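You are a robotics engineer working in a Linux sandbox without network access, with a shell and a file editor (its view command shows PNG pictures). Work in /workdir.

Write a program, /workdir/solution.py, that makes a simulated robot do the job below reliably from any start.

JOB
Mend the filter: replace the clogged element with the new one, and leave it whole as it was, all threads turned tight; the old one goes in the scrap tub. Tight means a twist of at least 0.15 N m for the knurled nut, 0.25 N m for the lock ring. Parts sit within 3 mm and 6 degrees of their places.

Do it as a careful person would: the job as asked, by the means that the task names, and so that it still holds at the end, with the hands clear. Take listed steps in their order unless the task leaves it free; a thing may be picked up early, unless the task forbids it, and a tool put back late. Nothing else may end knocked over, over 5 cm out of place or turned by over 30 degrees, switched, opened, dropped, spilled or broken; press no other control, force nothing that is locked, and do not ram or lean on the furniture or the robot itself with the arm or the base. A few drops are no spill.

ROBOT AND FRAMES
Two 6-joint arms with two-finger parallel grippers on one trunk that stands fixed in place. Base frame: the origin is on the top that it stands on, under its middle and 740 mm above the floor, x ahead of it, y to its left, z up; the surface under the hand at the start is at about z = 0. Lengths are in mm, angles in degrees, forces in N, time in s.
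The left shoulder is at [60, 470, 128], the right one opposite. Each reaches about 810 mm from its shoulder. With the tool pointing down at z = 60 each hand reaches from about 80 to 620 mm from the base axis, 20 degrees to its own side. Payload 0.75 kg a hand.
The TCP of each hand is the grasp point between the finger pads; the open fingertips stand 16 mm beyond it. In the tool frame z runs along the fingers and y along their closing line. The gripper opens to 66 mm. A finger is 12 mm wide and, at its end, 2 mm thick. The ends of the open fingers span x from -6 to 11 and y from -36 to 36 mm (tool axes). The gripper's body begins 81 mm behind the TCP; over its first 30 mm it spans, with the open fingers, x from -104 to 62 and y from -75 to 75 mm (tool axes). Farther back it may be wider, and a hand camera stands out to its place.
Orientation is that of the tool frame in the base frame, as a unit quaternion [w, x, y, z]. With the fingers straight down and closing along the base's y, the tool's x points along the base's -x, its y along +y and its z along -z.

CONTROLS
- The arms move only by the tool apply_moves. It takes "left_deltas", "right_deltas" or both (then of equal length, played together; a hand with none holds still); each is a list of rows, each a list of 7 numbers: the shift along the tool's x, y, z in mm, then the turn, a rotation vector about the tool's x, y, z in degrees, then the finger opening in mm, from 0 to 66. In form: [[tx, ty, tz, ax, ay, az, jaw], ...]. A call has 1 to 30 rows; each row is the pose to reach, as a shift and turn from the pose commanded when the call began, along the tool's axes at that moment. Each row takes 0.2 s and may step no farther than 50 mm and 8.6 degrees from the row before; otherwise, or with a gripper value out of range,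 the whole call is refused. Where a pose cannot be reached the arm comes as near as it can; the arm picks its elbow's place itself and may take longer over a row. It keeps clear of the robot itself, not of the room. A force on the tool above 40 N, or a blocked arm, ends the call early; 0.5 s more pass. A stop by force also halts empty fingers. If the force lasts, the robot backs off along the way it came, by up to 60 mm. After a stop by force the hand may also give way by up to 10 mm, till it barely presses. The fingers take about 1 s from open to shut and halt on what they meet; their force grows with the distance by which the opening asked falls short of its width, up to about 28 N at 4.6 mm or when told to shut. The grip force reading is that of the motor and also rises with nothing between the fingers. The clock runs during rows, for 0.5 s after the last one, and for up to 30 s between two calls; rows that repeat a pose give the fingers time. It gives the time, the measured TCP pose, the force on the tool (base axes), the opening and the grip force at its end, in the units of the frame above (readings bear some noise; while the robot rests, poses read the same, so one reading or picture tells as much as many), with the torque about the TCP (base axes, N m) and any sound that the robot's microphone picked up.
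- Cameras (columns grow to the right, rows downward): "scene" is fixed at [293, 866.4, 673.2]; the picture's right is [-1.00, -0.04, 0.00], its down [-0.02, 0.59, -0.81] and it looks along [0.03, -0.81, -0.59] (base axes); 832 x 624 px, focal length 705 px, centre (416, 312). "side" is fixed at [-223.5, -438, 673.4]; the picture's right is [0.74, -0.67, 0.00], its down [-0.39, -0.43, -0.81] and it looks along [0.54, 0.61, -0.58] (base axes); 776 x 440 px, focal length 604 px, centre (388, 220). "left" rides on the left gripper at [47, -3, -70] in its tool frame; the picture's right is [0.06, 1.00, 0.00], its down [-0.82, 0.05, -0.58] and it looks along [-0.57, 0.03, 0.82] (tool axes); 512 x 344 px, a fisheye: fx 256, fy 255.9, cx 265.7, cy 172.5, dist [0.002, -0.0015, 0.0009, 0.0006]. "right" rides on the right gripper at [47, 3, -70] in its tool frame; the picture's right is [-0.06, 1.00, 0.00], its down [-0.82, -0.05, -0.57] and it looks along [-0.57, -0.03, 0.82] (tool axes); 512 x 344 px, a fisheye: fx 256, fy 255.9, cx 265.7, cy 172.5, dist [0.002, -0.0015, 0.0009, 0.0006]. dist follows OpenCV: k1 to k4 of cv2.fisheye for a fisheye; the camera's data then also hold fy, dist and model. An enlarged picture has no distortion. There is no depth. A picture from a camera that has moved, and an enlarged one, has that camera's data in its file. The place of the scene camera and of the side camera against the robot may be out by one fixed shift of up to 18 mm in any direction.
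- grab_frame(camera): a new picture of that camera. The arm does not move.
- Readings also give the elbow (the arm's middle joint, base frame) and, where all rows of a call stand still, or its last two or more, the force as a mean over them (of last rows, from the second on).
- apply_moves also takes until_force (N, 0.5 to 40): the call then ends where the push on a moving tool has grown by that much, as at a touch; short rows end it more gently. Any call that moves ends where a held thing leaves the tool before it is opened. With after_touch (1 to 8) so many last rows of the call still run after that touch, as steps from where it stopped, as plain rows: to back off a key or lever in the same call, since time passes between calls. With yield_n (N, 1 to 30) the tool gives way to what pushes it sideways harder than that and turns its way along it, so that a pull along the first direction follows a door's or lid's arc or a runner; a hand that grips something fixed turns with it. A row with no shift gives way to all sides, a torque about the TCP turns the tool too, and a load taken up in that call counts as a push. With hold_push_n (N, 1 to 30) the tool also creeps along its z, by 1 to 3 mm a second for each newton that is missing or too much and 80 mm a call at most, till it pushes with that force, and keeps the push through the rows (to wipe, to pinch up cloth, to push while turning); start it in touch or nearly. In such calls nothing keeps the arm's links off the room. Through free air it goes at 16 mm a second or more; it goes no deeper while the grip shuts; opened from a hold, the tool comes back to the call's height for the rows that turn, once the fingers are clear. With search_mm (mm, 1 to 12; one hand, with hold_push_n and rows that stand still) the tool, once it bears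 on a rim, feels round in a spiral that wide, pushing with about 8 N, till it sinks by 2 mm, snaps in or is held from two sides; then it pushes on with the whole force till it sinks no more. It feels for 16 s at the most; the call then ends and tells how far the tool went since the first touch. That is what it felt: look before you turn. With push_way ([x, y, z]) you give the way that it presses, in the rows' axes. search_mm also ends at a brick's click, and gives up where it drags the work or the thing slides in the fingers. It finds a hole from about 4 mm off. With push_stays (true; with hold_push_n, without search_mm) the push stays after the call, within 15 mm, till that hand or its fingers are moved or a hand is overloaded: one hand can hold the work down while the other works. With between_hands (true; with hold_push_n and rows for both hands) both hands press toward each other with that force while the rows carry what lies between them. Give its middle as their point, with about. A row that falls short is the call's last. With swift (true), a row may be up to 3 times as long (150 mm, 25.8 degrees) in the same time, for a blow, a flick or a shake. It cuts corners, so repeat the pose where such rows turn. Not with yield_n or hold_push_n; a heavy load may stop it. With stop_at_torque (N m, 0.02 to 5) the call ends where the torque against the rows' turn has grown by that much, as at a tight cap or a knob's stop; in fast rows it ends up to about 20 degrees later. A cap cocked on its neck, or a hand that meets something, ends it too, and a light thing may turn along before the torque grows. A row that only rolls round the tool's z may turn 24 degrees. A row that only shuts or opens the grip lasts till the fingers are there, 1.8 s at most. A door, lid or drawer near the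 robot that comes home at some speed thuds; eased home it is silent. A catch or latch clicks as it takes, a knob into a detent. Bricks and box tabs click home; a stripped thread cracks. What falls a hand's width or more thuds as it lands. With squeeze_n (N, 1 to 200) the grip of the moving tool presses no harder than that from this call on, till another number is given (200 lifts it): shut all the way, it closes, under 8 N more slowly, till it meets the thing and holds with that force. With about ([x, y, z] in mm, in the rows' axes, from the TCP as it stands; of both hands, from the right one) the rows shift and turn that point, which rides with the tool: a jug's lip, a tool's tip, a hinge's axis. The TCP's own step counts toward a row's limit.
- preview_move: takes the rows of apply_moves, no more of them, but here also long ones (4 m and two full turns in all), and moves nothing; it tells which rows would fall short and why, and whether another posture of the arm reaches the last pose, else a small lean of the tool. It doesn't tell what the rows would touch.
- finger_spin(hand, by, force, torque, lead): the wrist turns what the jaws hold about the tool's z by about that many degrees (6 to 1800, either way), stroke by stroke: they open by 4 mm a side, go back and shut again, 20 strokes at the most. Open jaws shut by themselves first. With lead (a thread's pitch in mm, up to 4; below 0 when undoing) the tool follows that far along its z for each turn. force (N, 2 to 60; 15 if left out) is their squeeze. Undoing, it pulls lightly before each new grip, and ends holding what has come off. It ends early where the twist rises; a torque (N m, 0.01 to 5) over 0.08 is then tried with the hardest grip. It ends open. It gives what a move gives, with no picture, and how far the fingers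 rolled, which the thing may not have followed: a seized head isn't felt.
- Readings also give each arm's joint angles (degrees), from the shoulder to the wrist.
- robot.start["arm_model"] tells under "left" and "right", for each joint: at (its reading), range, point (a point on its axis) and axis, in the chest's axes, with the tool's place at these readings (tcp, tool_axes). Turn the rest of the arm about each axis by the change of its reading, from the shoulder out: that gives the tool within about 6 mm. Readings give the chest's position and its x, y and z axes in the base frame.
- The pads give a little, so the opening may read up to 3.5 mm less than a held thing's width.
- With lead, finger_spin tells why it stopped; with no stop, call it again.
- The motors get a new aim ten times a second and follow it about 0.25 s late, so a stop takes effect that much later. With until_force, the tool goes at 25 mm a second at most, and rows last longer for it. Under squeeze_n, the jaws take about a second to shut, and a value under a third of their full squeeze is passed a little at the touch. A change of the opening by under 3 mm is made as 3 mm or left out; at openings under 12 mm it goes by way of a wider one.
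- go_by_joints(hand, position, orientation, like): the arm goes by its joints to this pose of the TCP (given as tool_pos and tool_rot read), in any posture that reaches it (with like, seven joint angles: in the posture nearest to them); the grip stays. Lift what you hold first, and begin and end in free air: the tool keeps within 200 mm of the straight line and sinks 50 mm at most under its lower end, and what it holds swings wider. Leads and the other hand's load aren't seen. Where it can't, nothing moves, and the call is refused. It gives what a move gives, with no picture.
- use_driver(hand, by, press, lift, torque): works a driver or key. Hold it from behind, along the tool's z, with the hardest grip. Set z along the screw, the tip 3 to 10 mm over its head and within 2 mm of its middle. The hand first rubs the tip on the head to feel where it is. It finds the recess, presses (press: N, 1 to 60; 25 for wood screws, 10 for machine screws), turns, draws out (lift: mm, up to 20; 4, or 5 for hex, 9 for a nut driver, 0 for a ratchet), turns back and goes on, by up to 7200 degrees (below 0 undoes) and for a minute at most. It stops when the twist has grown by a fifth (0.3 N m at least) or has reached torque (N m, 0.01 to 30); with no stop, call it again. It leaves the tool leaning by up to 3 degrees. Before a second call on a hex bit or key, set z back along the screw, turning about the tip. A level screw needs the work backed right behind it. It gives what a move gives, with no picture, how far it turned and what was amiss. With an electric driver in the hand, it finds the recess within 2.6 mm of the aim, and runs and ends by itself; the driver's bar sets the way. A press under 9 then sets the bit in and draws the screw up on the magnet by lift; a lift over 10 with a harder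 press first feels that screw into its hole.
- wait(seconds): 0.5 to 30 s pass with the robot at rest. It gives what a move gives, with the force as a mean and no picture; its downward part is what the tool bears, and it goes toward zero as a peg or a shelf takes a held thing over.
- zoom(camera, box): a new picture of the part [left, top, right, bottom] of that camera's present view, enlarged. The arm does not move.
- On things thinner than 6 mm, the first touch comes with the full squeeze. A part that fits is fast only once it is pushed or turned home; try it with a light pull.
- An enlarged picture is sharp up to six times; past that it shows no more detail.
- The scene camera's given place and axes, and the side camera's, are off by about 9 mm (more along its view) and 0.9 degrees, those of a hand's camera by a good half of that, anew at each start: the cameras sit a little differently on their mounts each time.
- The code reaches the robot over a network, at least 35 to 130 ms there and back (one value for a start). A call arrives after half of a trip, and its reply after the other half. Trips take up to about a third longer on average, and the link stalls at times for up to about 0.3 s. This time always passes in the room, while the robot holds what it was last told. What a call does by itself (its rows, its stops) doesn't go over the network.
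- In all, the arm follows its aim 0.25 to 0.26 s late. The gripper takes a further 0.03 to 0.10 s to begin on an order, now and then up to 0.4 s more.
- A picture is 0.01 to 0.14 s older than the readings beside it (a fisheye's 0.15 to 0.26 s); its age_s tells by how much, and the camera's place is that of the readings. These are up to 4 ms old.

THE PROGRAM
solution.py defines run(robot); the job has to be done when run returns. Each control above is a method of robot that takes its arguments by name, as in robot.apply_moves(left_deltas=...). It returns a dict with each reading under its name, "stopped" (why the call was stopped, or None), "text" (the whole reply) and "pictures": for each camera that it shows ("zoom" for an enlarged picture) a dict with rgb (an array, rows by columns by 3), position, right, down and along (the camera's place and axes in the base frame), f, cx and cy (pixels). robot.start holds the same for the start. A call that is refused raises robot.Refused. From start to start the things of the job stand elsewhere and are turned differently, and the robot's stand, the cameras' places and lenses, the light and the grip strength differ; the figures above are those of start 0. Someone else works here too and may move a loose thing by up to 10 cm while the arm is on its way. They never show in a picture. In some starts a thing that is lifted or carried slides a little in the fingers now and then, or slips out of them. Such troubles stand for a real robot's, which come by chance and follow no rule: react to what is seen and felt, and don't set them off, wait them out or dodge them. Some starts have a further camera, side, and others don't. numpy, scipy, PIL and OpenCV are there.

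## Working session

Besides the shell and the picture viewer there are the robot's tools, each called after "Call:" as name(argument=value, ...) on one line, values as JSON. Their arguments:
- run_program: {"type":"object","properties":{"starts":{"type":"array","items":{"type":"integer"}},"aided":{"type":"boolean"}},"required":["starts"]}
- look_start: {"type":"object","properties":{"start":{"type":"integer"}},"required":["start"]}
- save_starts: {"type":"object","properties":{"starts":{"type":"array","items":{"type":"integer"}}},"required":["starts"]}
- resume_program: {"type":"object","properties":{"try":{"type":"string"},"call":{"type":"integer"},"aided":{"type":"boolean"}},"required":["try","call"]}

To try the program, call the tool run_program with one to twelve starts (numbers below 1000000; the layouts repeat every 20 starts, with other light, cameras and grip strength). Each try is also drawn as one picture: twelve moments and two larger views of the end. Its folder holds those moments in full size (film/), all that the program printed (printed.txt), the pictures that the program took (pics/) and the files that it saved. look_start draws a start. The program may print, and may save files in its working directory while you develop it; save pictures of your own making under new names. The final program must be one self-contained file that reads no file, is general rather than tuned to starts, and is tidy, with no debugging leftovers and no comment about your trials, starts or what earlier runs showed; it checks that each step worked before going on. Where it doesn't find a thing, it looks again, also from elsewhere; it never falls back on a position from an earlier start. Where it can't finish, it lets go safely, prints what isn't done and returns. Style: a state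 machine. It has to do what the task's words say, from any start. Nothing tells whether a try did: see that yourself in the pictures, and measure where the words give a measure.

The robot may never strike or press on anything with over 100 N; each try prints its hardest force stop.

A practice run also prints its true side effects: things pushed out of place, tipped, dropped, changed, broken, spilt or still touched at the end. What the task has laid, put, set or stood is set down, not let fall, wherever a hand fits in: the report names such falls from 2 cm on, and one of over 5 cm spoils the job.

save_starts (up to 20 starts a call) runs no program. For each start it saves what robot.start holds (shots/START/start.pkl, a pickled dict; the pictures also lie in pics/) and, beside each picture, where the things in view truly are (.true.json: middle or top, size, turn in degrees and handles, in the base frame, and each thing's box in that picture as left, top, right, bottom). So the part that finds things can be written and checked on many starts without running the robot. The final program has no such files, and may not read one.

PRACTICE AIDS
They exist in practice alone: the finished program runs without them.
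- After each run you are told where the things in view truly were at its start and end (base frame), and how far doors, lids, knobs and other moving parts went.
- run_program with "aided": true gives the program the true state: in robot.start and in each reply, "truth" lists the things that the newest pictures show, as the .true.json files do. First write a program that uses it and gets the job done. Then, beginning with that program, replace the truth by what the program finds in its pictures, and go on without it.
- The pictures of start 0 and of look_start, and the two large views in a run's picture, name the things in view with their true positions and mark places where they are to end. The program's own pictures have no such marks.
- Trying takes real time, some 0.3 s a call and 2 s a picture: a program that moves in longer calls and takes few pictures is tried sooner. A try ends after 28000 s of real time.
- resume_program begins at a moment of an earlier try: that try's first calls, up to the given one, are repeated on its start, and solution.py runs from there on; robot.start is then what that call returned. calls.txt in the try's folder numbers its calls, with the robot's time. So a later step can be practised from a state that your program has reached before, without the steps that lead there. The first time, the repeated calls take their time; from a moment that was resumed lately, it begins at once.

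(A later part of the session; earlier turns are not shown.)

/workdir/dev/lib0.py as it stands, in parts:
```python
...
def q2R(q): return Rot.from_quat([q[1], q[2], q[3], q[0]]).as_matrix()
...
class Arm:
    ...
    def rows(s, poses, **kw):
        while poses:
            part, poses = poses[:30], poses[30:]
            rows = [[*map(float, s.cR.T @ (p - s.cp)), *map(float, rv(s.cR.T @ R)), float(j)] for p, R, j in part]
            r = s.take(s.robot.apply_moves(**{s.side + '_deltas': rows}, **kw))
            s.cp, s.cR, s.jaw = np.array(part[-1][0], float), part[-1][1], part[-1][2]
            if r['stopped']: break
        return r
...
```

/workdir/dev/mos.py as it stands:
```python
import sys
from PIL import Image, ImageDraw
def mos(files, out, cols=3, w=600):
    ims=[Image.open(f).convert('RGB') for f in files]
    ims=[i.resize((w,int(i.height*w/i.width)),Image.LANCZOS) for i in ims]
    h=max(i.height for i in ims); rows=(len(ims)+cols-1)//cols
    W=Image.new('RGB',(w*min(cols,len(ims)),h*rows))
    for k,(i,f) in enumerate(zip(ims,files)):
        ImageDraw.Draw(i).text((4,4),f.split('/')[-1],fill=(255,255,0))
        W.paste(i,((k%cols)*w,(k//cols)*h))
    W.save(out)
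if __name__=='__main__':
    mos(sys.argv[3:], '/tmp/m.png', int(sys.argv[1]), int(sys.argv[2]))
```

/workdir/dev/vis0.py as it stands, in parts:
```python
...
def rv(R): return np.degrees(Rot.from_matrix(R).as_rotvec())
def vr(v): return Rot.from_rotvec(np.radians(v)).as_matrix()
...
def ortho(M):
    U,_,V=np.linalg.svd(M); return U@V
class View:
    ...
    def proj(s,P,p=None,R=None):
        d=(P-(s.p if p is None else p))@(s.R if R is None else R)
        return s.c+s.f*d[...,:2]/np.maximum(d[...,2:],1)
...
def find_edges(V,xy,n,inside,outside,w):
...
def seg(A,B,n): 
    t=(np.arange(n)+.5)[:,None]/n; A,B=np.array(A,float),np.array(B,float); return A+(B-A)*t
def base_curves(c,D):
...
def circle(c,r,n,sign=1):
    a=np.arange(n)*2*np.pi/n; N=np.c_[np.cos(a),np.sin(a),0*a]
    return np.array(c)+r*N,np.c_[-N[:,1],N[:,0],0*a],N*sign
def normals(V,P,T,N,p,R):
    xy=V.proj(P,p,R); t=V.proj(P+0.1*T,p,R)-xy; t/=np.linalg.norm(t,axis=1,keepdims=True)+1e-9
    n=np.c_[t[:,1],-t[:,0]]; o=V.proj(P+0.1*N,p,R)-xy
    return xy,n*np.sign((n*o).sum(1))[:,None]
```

```bash
cd /workdir; cat > dev/cal2.py <<'EOF'
import sys; sys.path.insert(0,'/workdir/dev')
from vis0 import *
D=dict(a=55,b=60,t=7,tw=11.5,tl=82.5,tt=2,gr=26.4,gz=167,hr=11)
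def curves(c,D):
    P,T,N=base_curves(c,D); g=circle([0,0,D['gz']],D['gr'],90); h=circle([0,0,D['gz']],D['hr'],40,-1)
    S=[]
    d=np.hypot(*c[:2]); a0=np.arctan2(c[1],c[0])
    for s in (1,-1):
        a=a0+s*np.arccos(min(D['gr']/d,1)); n=np.array([np.cos(a),np.sin(a),0])
        p=seg(n*D['gr']+[0,0,80],n*D['gr']+[0,0,160],16); S.append((p,np.tile([0,0,1.],(16,1)),np.tile(n,(16,1))))
    return [(P,T,N),g,h,*S]
def measure(V,p,R,w):
    out=[]
    for k,(P,T,N) in enumerate(curves(p,D)):
        xy,n=normals(V,P,T,N,p,R)
        off,ok=find_edges(V,xy,n,V.blue if k==0 else V.orange,V.green if k==0 else 1-V.orange,w)
        ok&=(xy>8).all(1)&(xy<503).all(1)
        if k==1: ok&=(((p-P)*N).sum(1)<0)==(p[2]>167)
        if k==2: ok&=(((p-P)*N).sum(1)<0)&(p[2]>210)
        if k>2: ok&=np.hypot(*p[:2])>60
        out.append((xy+n*off[:,None],n,ok))
    return out
def res(V,p,R,D,M,p0):
    return np.concatenate([((V.proj(c[0],p,R)-m[0])*m[1]).sum(1)[m[2]] for c,m in zip(curves(p0,D),M)])
ALL=[]
for s,F in ((15,[320,150,0]),(4,[320,50,0]),(9,[270,150,0])):
    F=np.array(F,float); log=pickle.load(open(f'runs/005_start{s}/log.pkl','rb'))
    pics=[e for e in log if e['kind']=='pic' and 'jaw' not in e['tag']]
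    x=np.zeros(6)
    for k,e in enumerate(pics):
        V=View(e['pic']); x0=x.copy()
        for w in ((60,60,40,25,12,6,4) if k==0 else (40,25,12,6,4)):
            p,R=V.p-F+x[:3],vr(x[3:])@V.R; M=measure(V,p,R,w)
            r=least_squares(lambda y:np.r_[res(V,V.p-F+y[:3],vr(y[3:])@V.R,D,M,p),(y-x0)*0.02*w],x,loss='cauchy',f_scale=w/6); x=r.x
        good=np.median(np.abs(r.fun))<0.45 and len(r.fun)>80
        if good: ALL.append(dict(s=s,F=F,V=V,x=x.copy(),e=e))
        else: print('bad',s,e['tag'],x,len(r.fun),np.median(np.abs(r.fun))); x=x0
keys=['b','t','tw','tl','tt','gr','hr','gz']
for it in range(3):
    H=np.zeros((len(keys),)*2); g=np.zeros(len(keys)); E=[]
    for A in ALL:
        V,F=A['V'],A['F']; x=A['x']; p=V.p-F+x[:3]; M=measure(V,p,vr(x[3:])@V.R,4)
        f=lambda y:res(V,V.p-F+y[:3],vr(y[3:6])@V.R,dict(D,**dict(zip(keys,y[6:]))),M,p)
        d=np.array([D[k] for k in keys])
        A['x']=x=least_squares(lambda z:f(np.r_[z,d]),x,loss='cauchy',f_scale=0.4).x
        y=np.r_[x,d]; r=f(y); J=np.array([(f(y+1e-3*e)-r)/1e-3 for e in np.eye(len(y))]).T; W=1/(1+(r/0.4)**2)
        HH=J.T@(J*W[:,None]); gg=J.T@(W*r); K=HH[6:,:6]@np.linalg.inv(HH[:6,:6]); H+=HH[6:,6:]-K@HH[:6,6:]; g+=gg[6:]-K@gg[:6]; E.append(np.median(np.abs(r))); A['cov']=np.linalg.inv(HH[:6,:6])*0.3**2
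    D.update(zip(keys,d-np.linalg.solve(H,g))); print({k:round(float(v),2) for k,v in D.items()},np.mean(E))
for A in ALL:
    V=A['V']; A['p']=V.p+A['x'][:3]; A['R']=vr(A['x'][3:])@V.R; A['p0'],A['R0']=V.p,V.R; del A['V']
    A['r']=A['e']['r']; A['tag']=A['e']['tag']; A['cp'],A['cR']=A['e']['cp'],A['e']['cR']; del A['e']
pickle.dump(ALL,open('/tmp/all.pkl','wb'))
EOF
time python3 dev/cal2.py
cat > dev/cal3.py <<'EOF'
import sys; sys.path.insert(0,'/workdir/dev')
from vis0 import *
ALL=pickle.load(open('/tmp/all.pkl','rb'))
am=pickle.load(open('shots/0/start.pkl','rb'))['arm_model']['left']
J=[0,1,3,4,5,6]
at=np.array(am['at'])[J]; pt=np.array(am['point'])[J]+[0,0,128]; ax=np.array(am['axis'])[J]; ax/=np.linalg.norm(ax,axis=1)[:,None]
def fk(q,full=False):
    R=np.eye(3); t=np.zeros(3); P=[];A=[]
    for k in range(6):
        P.append(R@pt[k]+t); A.append(R@ax[k])
        Q=vr(ax[k]*(q[k]-at[k])); t=t+R@(pt[k]-Q@pt[k]); R=R@Q
    p,R=R@(np.array(am['tcp'])+[0,0,128])+t,R@ortho(np.array(am['tool_axes']).T)
    return (p,R,np.array(P),np.array(A)) if full else (p,R)
def grav(q):
    p,R,P,A=fk(q,True)
    ms=[(0.8,P[1]+(P[2]-P[1])*0.7,2),(0.8,(P[2]+P[4])/2,3),(0.9,p-R[:,2]*105-R[:,0]*15,6)]
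    return np.array([sum(np.cross((c-P[k])/1000,[0,0,-9.81*m])@A[k] for m,c,n in ms if k<n) for k in range(6)])
for s in (15,4,9):
    S=[A for A in ALL if A['s']==s]
    for A in S:
        A['q']=np.array(A['r']['left_joint angles'])[J]; A['g']=grav(A['q'])
    print(s,len(S),'fk err',np.abs([fk(A['q'])[0]-A['r']['left_tool_pos'] for A in S]).max(0))
    def f(y,show=False):
        out=[]
        for A in S:
            p0,R0=fk(A['q']); p1,R1=fk(A['q']+y[:6]+np.r_[0,y[12:16],0]*A['g'])
            cp=p1+R1@(R0.T@(A['p0']-p0)+y[6:9]); cR=R1@vr(y[9:12])@R0.T@A['R0']
            cp=vr([y[19],y[20],0])@(cp-[60,470,128])+[60,470,128]+y[16:19]; cR=vr([y[19],y[20],0])@cR
            r=np.r_[A['p']-cp,rv(A['R']@cR.T)]
            if show: print('   ',A['tag'].ljust(20),r,np.sqrt(np.diag(A['cov'])))
            out.append(r/np.sqrt(np.diag(A['cov'])*4+np.r_[[.3**2]*3,[.1**2]*3]))
        return np.r_[np.concatenate(out),y/sig]
    for name,sig in (('offs',np.r_[[4]*6,[5]*3,[1]*3,[1e-3]*4,[1e-3]*5]),('offs+flex',np.r_[[4]*6,[5]*3,[1]*3,[1]*4,[1e-3]*5]),('all',np.r_[[4]*6,[5]*3,[1]*3,[1]*4,[5]*3,1,1])):
        r=least_squares(f,np.zeros(21),loss='soft_l1',x_scale=sig); print(name,round(r.cost,1),r.x[:6],r.x[6:9],r.x[9:12],r.x[12:16],r.x[16:])
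    if s==15: f(r.x,True)
EOF
python3 dev/cal3.py
```

```text
bad 15 y-50 t0 [-22.98  18.87 -27.54  -4.9   -8.56   2.11] 141 0.7312077864143655
bad 15 y-50 t15 [-6.02 -6.38  4.17  0.29 -3.96  0.93] 178 0.770944963547057
bad 15 y-50 t45 [-10.75  -4.29   1.03  -2.09  -2.76  -2.01] 149 0.471138266317214
bad 15 y-20 t0 [ 40.31  -2.82 -10.96   1.79   8.79  -2.9 ] 52 0.6950031160955012
bad 15 y-20 t15 [-2.97 -9.56  6.69 -0.52 -3.27 -0.13] 191 0.5138856651188423
bad 15 y10 t0 [ 16.02 -39.66   5.28   5.38  -1.3    3.14] 149 0.49681554944969414
bad 15 y10 t15 [-1.98 -9.45 11.32 -1.35 -2.54 -0.27] 181 0.5796477116038532
bad 15 park [200, 300] 200 [-19.07 -82.35   4.21  11.22  -7.66   5.19] 75 0.38223452804472846
bad 15 park [200, 300] 60 [  4.33 -22.06  38.35   0.23   3.84  -0.57] 44 0.12182126930894968
bad 15 park [330, 330] 60 [ -2.47 -11.26  13.68   4.46  -2.68   0.05] 107 0.6888014977093199
bad 15 park [330, 330] 200 [-54.93 -16.31  10.9    5.44 -14.72   1.1 ] 111 0.7808241159803135
bad 15 park [250, 400] 200 [  7.65 -82.31 -12.18  -1.05  -4.83  -2.33] 31 0.2684712732003298
bad 4 y-50 t15 [-5.71 -1.2   3.7   0.37 -0.79  3.16] 184 0.540469943675934
bad 4 y-20 t45 [-9.58 -1.01 -3.1  -2.25 -1.29  0.62] 182 0.45274117977836514
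bad 4 y10 t0 [-3.8  -3.98  4.24  0.11 -1.05  3.27] 219 0.45881805805788944
bad 4 park [200, 300] 200 [  2.23 -36.83 -72.78  -9.52  -6.79  -0.75] 46 0.32212213260545586
bad 4 park [330, 330] 200 [ -2.75 -12.84  26.15   5.31  -2.18   2.76] 149 0.6968999342642057
bad 4 park [250, 400] 200 [ -1.69 -21.63  34.55   6.7   -1.16   3.11] 135 0.55819142353067
bad 9 y-110 t15 [  0.52   7.24 -14.65  -6.92   2.58   4.56] 172 0.5030454693581393
bad 9 y-80 t45 [24.29  1.12  0.99 -2.05  4.24 -2.38] 120 0.5713178588367421
bad 9 y-50 t15 [-5.23 -5.16 -1.59 -2.85  4.46  5.25] 189 0.5125814701195652
{'a': 55.0, 'b': 59.94, 't': 8.08, 'tw': 11.43, 'tl': 82.42, 'tt': 3.13, 'gr': 26.34, 'gz': 167.85, 'hr': 11.04} 0.2589995609926326
{'a': 55.0, 'b': 59.9, 't': 8.85, 'tw': 11.39, 'tl': 82.37, 'tt': 3.87, 'gr': 26.32, 'gz': 168.43, 'hr': 11.04} 0.23288617921892002
{'a': 55.0, 'b': 59.88, 't': 9.52, 'tw': 11.37, 'tl': 82.36, 'tt': 4.44, 'gr': 26.3, 'gz': 168.97, 'hr': 11.04} 0.22629091607208615
15 16 fk err [0.5  0.63 0.72]
offs 143.5 [ 2.13 -0.    0.07 -4.03 -1.56  3.63] [ 0.49 -1.01 -8.38] [-0.08 -0.39 -0.21] [-0. -0. -0. -0.] [-0. -0.  0.  0. -0.]
offs+flex 136.5 [ 2.13  0.06  1.42 -4.04 -1.53  3.61] [ 0.73 -0.87 -8.25] [-0.08 -0.32 -0.22] [-0.   -0.38 -0.58 -0.13] [-0. -0. -0.  0. -0.]
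all 74.9 [ 1.04 -0.93  1.88 -4.11 -1.    2.67] [  0.55  -0.09 -12.85] [ 0.03 -0.25 -0.07] [ 0.07 -0.55 -1.07 -0.11] [-4.72 -7.08 -8.74  0.06  0.09]
    y0                   [ 0.33 -0.13  0.03 -0.02  0.05  0.02] [0.05 0.04 0.05 0.01 0.01 0.02]
    y60                  [ 0.17 -0.08  0.28  0.09  0.1   0.22] [0.05 0.06 0.05 0.01 0.01 0.03]
    y110                 [-0.68  0.1   0.4   0.06 -0.05 -0.05] [0.05 0.06 0.05 0.01 0.01 0.03]
    y0                   [ 0.1  -0.05  0.06  0.01  0.03  0.04] [0.05 0.04 0.05 0.01 0.01 0.02]
    y-60                 [-0.03 -0.27 -0.   -0.04  0.02 -0.1 ] [0.05 0.04 0.05 0.01 0.01 0.03]
    y-120                [-0.24 -0.67 -0.04  0.04 -0.02 -0.07] [0.04 0.04 0.05 0.01 0.01 0.02]
    y-180                [-0.48 -0.2   0.29  0.05  0.03 -0.07] [0.05 0.04 0.05 0.01 0.01 0.02]
    y-110 t0             [ 1.83  1.25  0.31  0.2   0.08 -0.17] [0.14 0.17 0.06 0.03 0.02 0.04]
    y-110 t15            [ 0.76  1.64 -1.72 -0.04  0.02 -0.01] [0.16 0.26 0.29 0.09 0.04 0.04]
    y-110 t45            [-0.18 -0.02 -1.26 -0.24  0.   -0.01] [0.1  0.06 0.19 0.06 0.02 0.04]
    y-80 t0              [ 0.47  1.71 -0.38  0.03  0.08  0.04] [0.11 0.21 0.06 0.04 0.01 0.04]
    y-80 t15             [-0.74  1.1  -1.    0.1  -0.13  0.29] [0.15 0.23 0.27 0.09 0.03 0.04]
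    y-80 t45             [ 0.06 -0.21 -1.19 -0.38 -0.29  0.42] [0.11 0.06 0.2  0.06 0.02 0.04]
    y-20 t45             [-0.49 -0.2  -1.42 -0.17 -0.26 -0.24] [0.08 0.14 0.25 0.02 0.08 0.04]
    y10 t45              [ 0.53  0.31 -0.15 -0.18  0.15  0.18] [0.08 0.14 0.24 0.03 0.07 0.04]
    park [250, 400] 60   [-0.39  3.85  4.4   0.67 -0.19  0.01] [0.27 0.13 0.29 0.04 0.04 0.04]
4 22 fk err [0.64 0.42 0.54]
offs 144.0 [ 0.61 -0.02  0.06 -1.45 -0.62  3.34] [ 3.58  1.21 -7.14] [-0.38  0.28 -0.24] [-0. -0. -0. -0.] [ 0. -0.  0. -0.  0.]
offs+flex 133.3 [ 0.61  0.34 -0.28 -1.46 -0.65  3.34] [ 3.88  1.26 -7.43] [-0.41  0.36 -0.22] [-0.04  0.09 -0.67 -0.9 ] [ 0. -0. -0.  0.  0.]
all 108.6 [ 0.42 -0.81  0.53 -1.54 -0.28  3.16] [  4.1    1.71 -10.19] [-0.39  0.44 -0.2 ] [-0.02 -0.07 -1.19 -1.25] [-0.01 -3.72 -6.37  0.27  0.25]
9 25 fk err [0.44 0.31 0.7 ]
offs 465.9 [-1.41 -1.13  0.6   4.63 -0.91  1.66] [0.96 2.12 3.97] [ 0.15  0.85 -0.15] [ 0.  0.  0. -0.] [-0.  0. -0. -0.  0.]
offs+flex 459.1 [-1.4  -1.26 -0.59  4.6  -0.95  1.66] [0.57 1.93 3.49] [ 0.19  0.78 -0.15] [ 0.02  0.35  0.7  -0.07] [-0.  0. -0. -0.  0.]
all 341.3 [-1.23 -0.76  0.63  4.14 -0.07  1.91] [0.08 2.24 0.62] [ 0.    1.03 -0.14] [ 0.02 -0.37 -1.26 -0.65] [-3.38  1.93 -7.59 -0.36  0.49]
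real	0m26.106s
user	0m25.533s
sys	0m0.659s
```

```bash
cd /workdir; cat > /tmp/a.py <<'EOF'
import sys; sys.path.insert(0,'/workdir/dev')
exec(open('dev/cal2.py').read().split('ALL=[]')[0])
F=np.array([320,150,0.]); log=pickle.load(open('runs/005_start15/log.pkl','rb'))
ims=[]
for tag in ('y-50 t0','y-50 t15','y10 t15','park [330, 330] 60'):
    e=[e for e in log if e['kind']=='pic' and e['tag']==tag][0]
    V=View(e['pic']); x=x0=np.array([-4,-8,4,1,-4.2,2.])
    for w in (40,25,12,6,4):
        p,R=V.p-F+x[:3],vr(x[3:])@V.R; M=measure(V,p,R,w)
        r=least_squares(lambda y:np.r_[res(V,V.p-F+y[:3],vr(y[3:])@V.R,D,M,p),(y-x0)*0.02*w],x,loss='cauchy',f_scale=w/6); x=r.x
    print(tag,x,V.f,V.c,V.u0,V.v0)
    im=cv2.resize(V.rgb,None,fx=1.5,fy=1.5); p,R=V.p-F+x[:3],vr(x[3:])@V.R
    for c,m in zip(curves(p,D),measure(V,p,R,4)):
        for q,m0,ok in zip(V.proj(c[0],p,R),m[0],m[2]):
            T=lambda q:tuple(int(z) for z in np.round(q*1.5+.25))
            cv2.circle(im,T(q),1,(255,255,0) if ok else (255,0,0),-1)
            if ok: cv2.line(im,T(q),T(q+(m0-q)*10),(255,255,255))
    ims.append(im)
cv2.imwrite('/tmp/m.png',np.vstack([np.hstack(ims[:2]),np.hstack(ims[2:])])[...,::-1])
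EOF
python3 /tmp/a.py
```

```text
y-50 t0 [-3.86 -5.59  6.64  1.03 -4.39  1.47] 476.6 [269.4 250. ] -0.24682403 -0.123568535
y-50 t15 [-5.94 -6.6   4.4   0.36 -3.91  0.96] 366.9 [264.6 198.1] -0.25662255 -0.12628794
y10 t15 [-2.   -9.44 11.28 -1.34 -2.55 -0.28] 377.3 [276.2 185.9] -0.23376036 -0.11235285
park [330, 330] 60 [ -4.22 -12.11  13.52   4.43  -3.49  -0.02] 595.1 [272.3 -44. ] -0.2740624 -0.13703728
```

View /tmp/m.png

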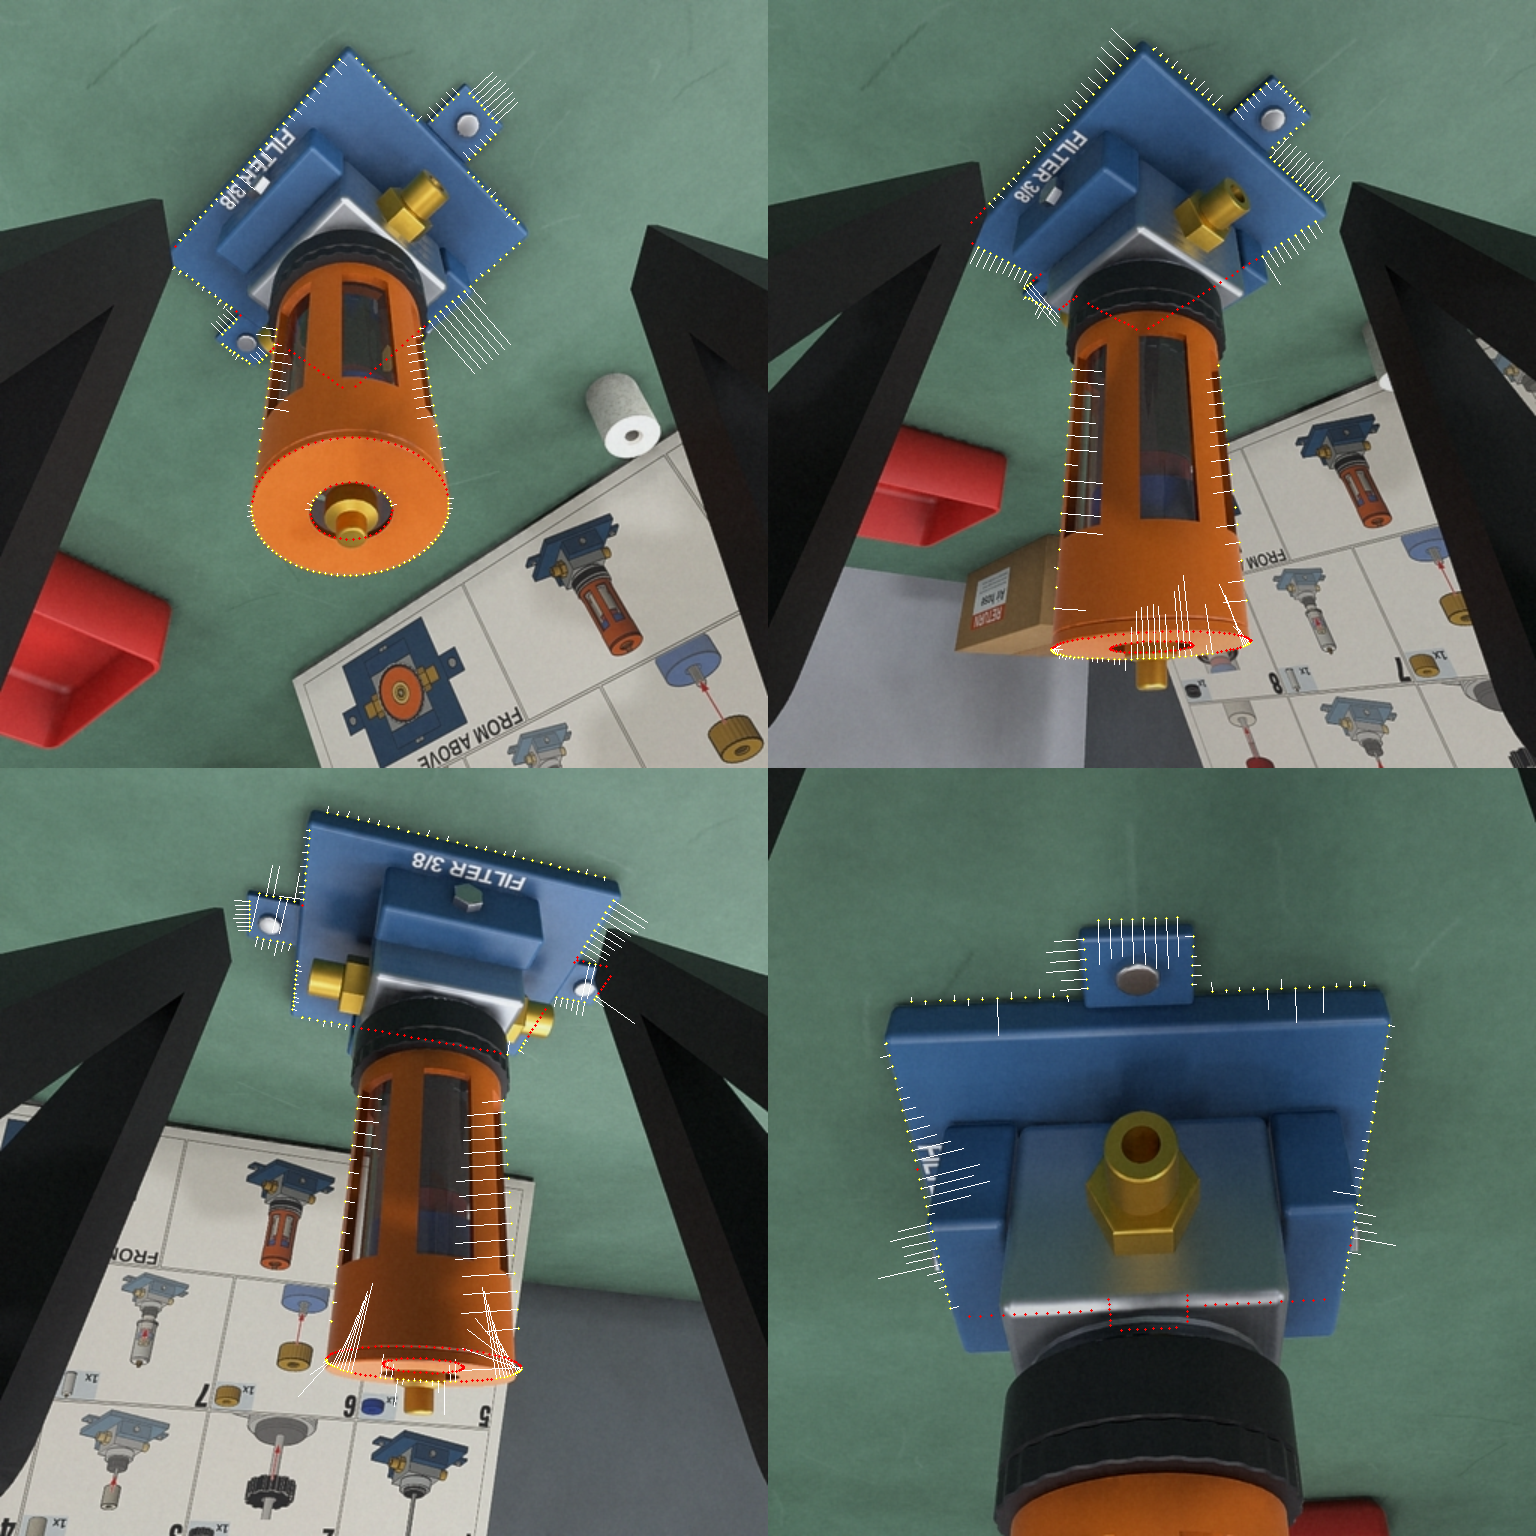

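```bash
cd /workdir; sed -i "s/D=dict(a=55,b=60,t=7,tw=11.5,tl=82.5,tt=2,gr=26.4,gz=167,hr=11)/D=dict(a=55,b=60,t=10,tw=11.5,tl=83,tt=4,gr=26.3,gz=167,hr=11)/; s/n\*D\['gr'\]+\[0,0,80\],n\*D\['gr'\]+\[0,0,160\],16/n*D['gr']+[0,0,142],n*D['gr']+[0,0,162],16/; s/if k==1: ok&=(((p-P)\*N).sum(1)<0)==(p\[2\]>167)/if k==1: ok\&=(((p-P)*N).sum(1)<0)\&(p[2]>200)/; s/for it in range(3):/for it in range(8):/; s/<0.45 and len/<0.6 and len/" dev/cal2.py; python3 dev/cal2.py;  python3 dev/cal3.py
```

```text
bad 15 y-80 t0 [-71.35  -2.13 -14.94  -2.11  -2.29  27.45] 61 2.0095998029169992
bad 15 y-50 t0 [-3.46 37.09 14.02 -2.37  3.5   0.51] 49 0.2613914865076009
bad 15 y10 t0 [ -5.1   10.73  22.98 -11.35  -3.84  -1.32] 49 0.26027233421917106
bad 15 park [200, 300] 60 [-14.22 -56.21   9.04   7.15  -5.9    4.39] 54 0.18449749768793855
bad 15 park [330, 330] 60 [  1.28 -72.58  -0.87   8.46  -4.07   1.52] 38 0.17803380525641288
bad 4 park [200, 300] 200 [-23.13 -97.75  22.57  12.01  -4.5    6.83] 62 0.4609470730259192
bad 9 y-110 t45 [ 2.53 -1.    6.47  0.5   1.73  5.65] 80 0.16361996179600063
bad 9 park [330, 330] 60 [ -9.19 -19.75  -1.71   1.91  -0.59   6.41] 80 0.6136521677220843
{'a': 55.0, 'b': 59.95, 't': 9.95, 'tw': 11.44, 'tl': 82.61, 'tt': 4.42, 'gr': 26.24, 'gz': 168.25, 'hr': 10.99} 0.20863590979793423
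{'a': 55.0, 'b': 59.96, 't': 9.98, 'tw': 11.42, 'tl': 82.51, 'tt': 4.59, 'gr': 26.23, 'gz': 168.78, 'hr': 10.99} 0.18863553293622404
{'a': 55.0, 'b': 59.96, 't': 10.0, 'tw': 11.41, 'tl': 82.46, 'tt': 4.67, 'gr': 26.23, 'gz': 169.1, 'hr': 10.99} 0.186124014318449
{'a': 55.0, 'b': 59.96, 't': 10.03, 'tw': 11.4, 'tl': 82.44, 'tt': 4.73, 'gr': 26.24, 'gz': 169.28, 'hr': 11.0} 0.1868120568876535
{'a': 55.0, 'b': 59.96, 't': 10.04, 'tw': 11.4, 'tl': 82.43, 'tt': 4.75, 'gr': 26.24, 'gz': 169.39, 'hr': 11.0} 0.18630686939564464
{'a': 55.0, 'b': 59.96, 't': 10.05, 'tw': 11.4, 'tl': 82.44, 'tt': 4.77, 'gr': 26.24, 'gz': 169.49, 'hr': 11.0} 0.18351039369532235
{'a': 55.0, 'b': 59.96, 't': 10.07, 'tw': 11.4, 'tl': 82.44, 'tt': 4.78, 'gr': 26.25, 'gz': 169.55, 'hr': 11.0} 0.1854988069602239
{'a': 55.0, 'b': 59.96, 't': 10.08, 'tw': 11.4, 'tl': 82.45, 'tt': 4.79, 'gr': 26.25, 'gz': 169.58, 'hr': 11.01} 0.18174370018591826
15 23 fk err [0.5  0.63 0.74]
offs 358.2 [ 2.17  0.03 -0.05 -4.06 -1.45  3.73] [ 0.7  -1.67 -8.75] [-0.09 -0.32 -0.16] [-0. -0. -0. -0.] [-0. -0. -0.  0. -0.]
offs+flex 351.7 [ 2.16  0.21  0.73 -4.06 -1.44  3.72] [ 0.9  -1.54 -8.65] [-0.12 -0.25 -0.16] [-0.03 -0.22 -0.31 -0.42] [-0. -0. -0.  0. -0.]
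all 291.8 [ 1.22 -0.13  0.34 -4.11 -1.41  2.86] [  0.59  -0.13 -10.52] [ 0.02 -0.23 -0.1 ] [-0.01 -0.13 -0.52 -0.57] [-5.18 -4.55 -2.51  0.13  0.11]
    y0                   [ 0.84 -0.13  0.15 -0.03  0.05 -0.  ] [0.05 0.04 0.05 0.01 0.01 0.02]
    y60                  [0.66 0.1  0.13 0.06 0.05 0.3 ] [0.06 0.06 0.05 0.02 0.01 0.04]
    y110                 [-0.6   0.23  0.15  0.01 -0.11 -0.07] [0.05 0.06 0.05 0.01 0.01 0.03]
    y0                   [ 0.65 -0.06  0.17 -0.    0.03  0.01] [0.05 0.04 0.05 0.01 0.01 0.02]
    y-60                 [ 0.28 -0.72  0.08 -0.03  0.06 -0.06] [0.05 0.04 0.05 0.01 0.01 0.03]
    y-120                [-0.25 -1.17 -0.11  0.02  0.04 -0.09] [0.04 0.04 0.05 0.01 0.01 0.02]
    y-180                [-0.54 -0.51  0.05  0.01  0.07 -0.13] [0.05 0.04 0.05 0.01 0.01 0.02]
    y-110 t0             [ 0.74  0.51  0.35  0.04  0.04 -0.04] [0.12 0.14 0.05 0.03 0.02 0.04]
    y-110 t15            [ 0.57  0.71 -2.48 -0.19  0.11 -0.07] [0.14 0.17 0.28 0.06 0.03 0.05]
    y-110 t45            [-0.08 -0.59 -1.53 -0.1  -0.03 -0.01] [0.1  0.1  0.17 0.06 0.02 0.04]
    y-80 t15             [-1.14  0.16 -0.8   0.1  -0.15  0.24] [0.13 0.16 0.25 0.06 0.02 0.04]
    y-80 t45             [-0.36 -0.31 -1.44 -0.49 -0.45  0.35] [0.12 0.12 0.2  0.07 0.02 0.04]
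    y-50 t15             [-0.75  0.56 -1.24 -0.08 -0.1   0.14] [0.17 0.18 0.32 0.05 0.06 0.05]
    y-50 t45             [ 1.04  0.97 -0.12 -0.21 -0.05 -0.13] [0.11 0.14 0.26 0.05 0.06 0.05]
    y-20 t0              [-0.36 -0.37  0.12  0.03  0.02  0.09] [0.14 0.1  0.05 0.01 0.03 0.03]
    y-20 t15             [-1.15  0.61 -1.48 -0.04 -0.11  0.07] [0.15 0.13 0.23 0.02 0.06 0.04]
    y-20 t45             [-0.01 -0.16 -1.22 -0.3  -0.23 -0.14] [0.11 0.13 0.23 0.02 0.07 0.04]
    y10 t15              [-1.29  0.08 -0.31 -0.06  0.12  0.04] [0.16 0.13 0.26 0.02 0.06 0.04]
    y10 t45              [ 0.94 -0.19 -0.01 -0.06  0.37  0.19] [0.1  0.14 0.22 0.02 0.07 0.04]
    park [200, 300] 200  [-24.4  -64.67  -7.17   8.11  -4.65   3.53] [0.44 0.47 0.28 0.07 0.08 0.08]
    park [330, 330] 200  [ 0.2   1.59  0.64  0.1  -0.06  0.01] [0.17 0.2  0.14 0.04 0.01 0.04]
    park [250, 400] 200  [ 0.95  1.69  2.88  0.27  0.22 -0.11] [0.25 0.3  0.32 0.06 0.02 0.05]
    park [250, 400] 60   [-0.85  5.93  2.9   0.32 -0.02 -0.13] [0.27 0.13 0.29 0.04 0.04 0.04]
4 27 fk err [0.64 0.42 0.54]
offs 474.5 [ 0.65 -0.02 -0.01 -1.51 -0.54  3.42] [ 3.39  1.14 -7.88] [-0.36  0.41 -0.25] [-0. -0. -0. -0.] [ 0. -0.  0.  0. -0.]
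offs+flex 469.3 [ 0.65  0.05  0.23 -1.51 -0.54  3.42] [ 3.64  1.16 -7.85] [-0.37  0.5  -0.24] [-0.01 -0.07 -0.5  -0.53] [ 0. -0.  0.  0. -0.]
all 441.1 [ 0.4  -1.09  0.49 -1.53 -0.46  3.23] [ 3.8   1.85 -8.6 ] [-0.31  0.46 -0.2 ] [-0.01 -0.05 -0.74 -0.69] [-0.81 -3.08 -1.86  0.66  0.41]
9 26 fk err [0.44 0.31 0.7 ]
offs 406.7 [-1.39 -1.16  0.58  4.59 -0.85  1.68] [0.64 2.17 3.22] [ 0.18  0.94 -0.15] [ 0.  0.  0. -0.] [-0.  0. -0. -0.  0.]
offs+flex 396.0 [-1.39 -1.2  -0.99  4.59 -0.91  1.69] [0.73 2.18 2.8 ] [ 0.19  0.89 -0.14] [ 0.01  0.43  0.3  -0.03] [-0.  0. -0. -0.  0.]
all 289.8 [-1.3  -0.36  0.14  4.1  -0.38  1.84] [-0.19  2.27  3.15] [ 0.01  1.03 -0.15] [-0.01 -0.23 -0.63 -0.22] [-4.7   3.12 -2.12 -0.32  0.52]
```

```bash
cd /workdir; cat > dev/sag.py <<'EOF'
import sys; sys.path.insert(0,'/workdir/dev')
exec(open('dev/cal3.py').read().split('for s in (15,4,9)')[0])
def ik(p,R,q):
    q=q.copy()
    for _ in range(20):
        p1,R1,P,A=fk(q,True); Jm=np.r_[np.cross(A,p1-P).T*np.pi/180,A.T]
        q+=np.linalg.solve(Jm,np.r_[p-p1,rv(R@R1.T)])
    return q
for s in (15,4,9):
    log=pickle.load(open(f'runs/005_start{s}/log.pkl','rb'))
    prev=None; rows=[]
    for e in log:
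        if e['kind']=='state' and e['side']=='left':
            r=e['r']; q=ik(np.array(r['left_tool_pos']),q2R(r['left_tool_rot']),np.array(r['left_joint angles'])[J]); qc=ik(e['cp'],e['cR'],q)
            p,R,P,A=fk(q,True); Jm=np.r_[np.cross(A,p-P).T/1000,A.T]
            tau=Jm.T@np.r_[r.get('left_mean force',r['left_ft_force']),r['left_moment']]
            rows.append((q-qc,grav(q),tau))
            if s==15: print(e['tag'].ljust(20),q-qc,grav(q),tau)
    E,G,T=map(np.array,zip(*rows))
    for j in range(6):
        M=np.c_[G[:,j],T[:,j],np.ones(len(E))]; c=np.linalg.lstsq(M,E[:,j],rcond=None)[0]; print(s,j,c,'rms',np.std(M@c-E[:,j]).round(3),'tau range',T[:,j].min().round(2),T[:,j].max().round(2))
EOF
python3 dev/sag.py
```

```text
j                    [-0.23  0.13  0.32 -0.04 -0.04 -0.36] [ 0.    6.47  3.83  0.1   0.08 -0.  ] [-0.   -0.83 -0.73 -0.07 -0.09 -0.05]
y0                   [-0.19  0.88  0.15 -0.07 -0.04 -0.31] [ 0.    6.51  3.87  0.1   0.07 -0.  ] [-0.05 -0.52 -1.31 -0.12 -0.7  -0.08]
y60                  [-0.15  0.93  0.34  0.08  0.37 -0.55] [ 0.    6.38  3.74  0.12 -0.07 -0.  ] [-0.19  0.42  1.12 -0.05  0.62 -0.05]
y110                 [-0.17  0.94  0.34  0.15  0.11 -0.2 ] [ 0.    6.3   3.66  0.04 -0.14 -0.  ] [ 0.02  0.04 -0.24 -0.07 -0.16 -0.08]
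y0                   [-0.14  0.86  0.48  0.14 -0.06  0.45] [ 0.    6.51  3.87  0.1   0.06 -0.  ] [-0.11 -0.24 -0.88  0.02 -0.54  0.1 ]
y-60                 [-0.13  0.85  0.49  0.04  0.37  0.55] [ 0.    6.55  3.91 -0.02  0.1   0.  ] [-0.13  0.3   0.75 -0.    0.39  0.08]
y-120                [-0.11  0.83  0.47 -0.08 -0.04  0.46] [ 0.    6.47  3.83 -0.12  0.03  0.  ] [-0.   -0.07 -0.44 -0.03 -0.29  0.08]
y-180                [-0.08  0.85  0.47 -0.1   0.08  0.25] [ 0.    6.34  3.7  -0.1  -0.1   0.  ] [-0.15 -0.05 -0.29 -0.07 -0.15  0.07]
y-110 t0             [ 0.21  1.21  0.31  0.07 -0.18  0.42] [ 0.    5.56  3.85 -0.13  0.02  0.  ] [ 0.13 -0.08 -1.69  0.07 -1.11  0.08]
y-110 t15            [ 0.18  0.4  -0.21 -0.22  0.55  0.34] [ 0.    5.34  3.63 -0.32  0.01  0.  ] [ 0.05 -0.64 -0.74  0.17 -0.08  0.1 ]
y-110 t45            [ 0.39  0.18  0.13 -0.4  -0.21  0.34] [ 0.    5.53  3.11 -0.55 -0.31  0.  ] [ 0.17 -0.7  -0.68  0.36  0.01  0.05]
y-80 t0              [-0.57  1.2   0.07  0.04  0.1  -0.59] [ 0.    4.68  3.91 -0.08  0.08  0.  ] [-0.28 -0.05 -1.55 -0.2  -1.01 -0.06]
y-80 t15             [ 0.22  0.93 -0.07 -0.26  0.58  0.37] [ 0.    3.94  3.76 -0.22  0.2   0.  ] [ 0.05 -0.13 -1.5   0.22 -0.82  0.07]
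y-80 t45             [ 0.11  0.26 -0.09 -0.8   0.44  0.71] [ 0.    3.72  3.32 -0.43 -0.14  0.  ] [ 0.18 -0.8  -0.94  0.31  0.14  0.03]
y-50 t0              [-0.27  1.08  0.06 -0.12  0.19 -0.17] [ 0.    4.34  3.94  0.    0.11 -0.  ] [-0.26  0.1  -0.64 -0.18 -0.49 -0.1 ]
y-50 t15             [-0.08  0.78  0.15 -0.13  0.2   0.16] [ 0.    3.33  3.87  0.01  0.33 -0.  ] [-0.13 -0.19 -1.56 -0.14 -0.82 -0.04]
y-50 t45             [ 0.    0.23  0.19  1.71  0.12 -2.28] [ 0.    2.86  3.62  0.02  0.66 -0.  ] [ 0.09 -0.79 -0.94 -0.01 -0.3  -0.01]
y-20 t0              [-0.37  0.02  1.31  0.08 -0.35 -0.29] [ 0.    4.59  3.91  0.08  0.09 -0.  ] [-0.22  0.36  1.63 -0.17  0.89 -0.07]
y-20 t15             [-0.3   0.86 -0.17  0.33  0.56 -0.16] [ 0.    4.01  3.75  0.23  0.19 -0.  ] [-0.12 -0.25 -1.34 -0.18 -0.63 -0.03]
y-20 t45             [-0.31  0.05  0.21  0.23 -0.02 -0.21] [ 0.    3.79  3.3   0.44 -0.16 -0.  ] [-0.17 -0.66 -0.84 -0.29  0.13 -0.04]
y10 t0               [-0.31  0.3   0.98  0.02 -0.05 -0.32] [ 0.    5.52  3.84  0.13  0.02 -0.  ] [-0.2   0.35  1.36 -0.1   0.8  -0.06]
y10 t15              [-0.4   0.22  0.25  0.28 -0.1  -0.36] [ 0.    5.42  3.63  0.32 -0.   -0.  ] [-0.01 -0.73 -0.8  -0.14 -0.12 -0.07]
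y10 t45              [-0.37  0.39  0.14  0.6  -0.19 -0.5 ] [ 0.    5.66  3.09  0.55 -0.32 -0.  ] [-0.33 -0.53 -0.17 -0.25  0.23 -0.06]
park [200, 300] 200  [ 0.31  0.37  0.13 -0.12  0.31  0.22] [ 0.    2.23  3.93  0.    0.12 -0.  ] [ 0.09 -0.16 -1.06  0.16 -0.44  0.06]
park [200, 300] 60   [ 0.33 -0.12  0.11 -0.07  0.42  0.28] [ 0.    2.69  3.25 -0.    0.13 -0.  ] [ 0.05 -0.41 -0.57  0.09  0.04  0.03]
park [330, 330] 60   [ 0.13  0.2   0.87  0.08 -0.2  -0.06] [ 0.    4.43  3.16 -0.1   0.04  0.  ] [0.2  0.24 1.12 0.12 0.55 0.03]
park [330, 330] 200  [ 0.01  0.81  1.01  0.05 -0.23  0.03] [ 0.    4.05  3.82 -0.12  0.03  0.  ] [-0.    0.8   0.8  -0.03 -0.03  0.03]
park [250, 400] 200  [ 0.36  0.55  0.22 -0.02  0.06 -0.49] [ 0.    1.79  3.88 -0.11  0.06  0.  ] [ 0.19 -0.07 -1.1   0.1  -0.7  -0.08]
park [250, 400] 60   [ 0.28 -0.03  0.07  0.01  0.32 -0.42] [ 0.    2.23  3.21 -0.09  0.07  0.  ] [ 0.02 -0.39 -0.64  0.03 -0.06 -0.02]
jaw 66               [-0.01  0.32  1.14 -0.04 -0.22 -0.69] [ 0.    1.81  3.92  0.04  0.11 -0.  ] [-0.01  0.51  0.79  0.01 -0.05 -0.03]
jaw 40               [ 0.02  0.28  0.93  0.07 -0.02 -0.55] [ 0.    1.8   3.92  0.04  0.11 -0.  ] [ 0.11  0.34  0.83  0.08  0.1  -0.08]
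jaw 20               [ 0.09  0.25  0.85 -0.04  0.13 -0.25] [ 0.    1.8   3.92  0.05  0.11 -0.  ] [ 0.03  0.34  1.26  0.04  0.46 -0.04]
jaw 0                [-0.01  0.33  0.74 -0.11 -0.05 -0.  ] [ 0.    1.81  3.92  0.05  0.11 -0.  ] [ 0.08  0.25  0.47  0.04  0.16 -0.1 ]
15 0 [ 0.    1.38 -0.01] rms 0.146 tau range -0.33 0.2
15 1 [0.11 0.32 0.08] rms 0.312 tau range -0.83 0.8
15 2 [ 0.36  0.33 -0.85] rms 0.193 tau range -1.69 1.63
15 3 [ 0.82 -0.15  0.04] rms 0.319 tau range -0.29 0.36
15 4 [ 0.29 -0.08  0.06] rms 0.241 tau range -1.11 0.89
15 5 [31.1   4.25 -0.08] rms 0.44 tau range -0.1 0.1
4 0 [0.   1.13 0.  ] rms 0.207 tau range -0.29 0.28
4 1 [ 0.15  0.14 -0.05] rms 0.416 tau range -1.06 1.17
4 2 [ 0.56  0.15 -1.58] rms 0.337 tau range -2.51 2.32
4 3 [ 0.68 -0.72 -0.05] rms 0.161 tau range -0.33 0.23
4 4 [0.67 0.05 0.03] rms 0.244 tau range -2.43 1.86
4 5 [45.81  4.42  0.08] rms 0.212 tau range -0.1 0.09
9 0 [ 0.    1.34 -0.03] rms 0.203 tau range -0.23 0.24
9 1 [ 0.17  0.54 -0.05] rms 0.348 tau range -0.71 0.66
9 2 [ 0.36  0.32 -0.72] rms 0.168 tau range -1.92 1.6
9 3 [ 0.84 -0.22 -0.07] rms 0.162 tau range -0.3 0.28
9 4 [ 0.65 -0.04 -0.03] rms 0.155 tau range -1.23 0.84
9 5 [-11.31   6.75  -0.03] rms 0.359 tau range -0.08 0.11
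```

```bash
cd /workdir; ls runs/005_start15/pics/*zoom.png | tail -4 | xargs python3 dev/mos.py 2 768
```

```text
(no output)
```

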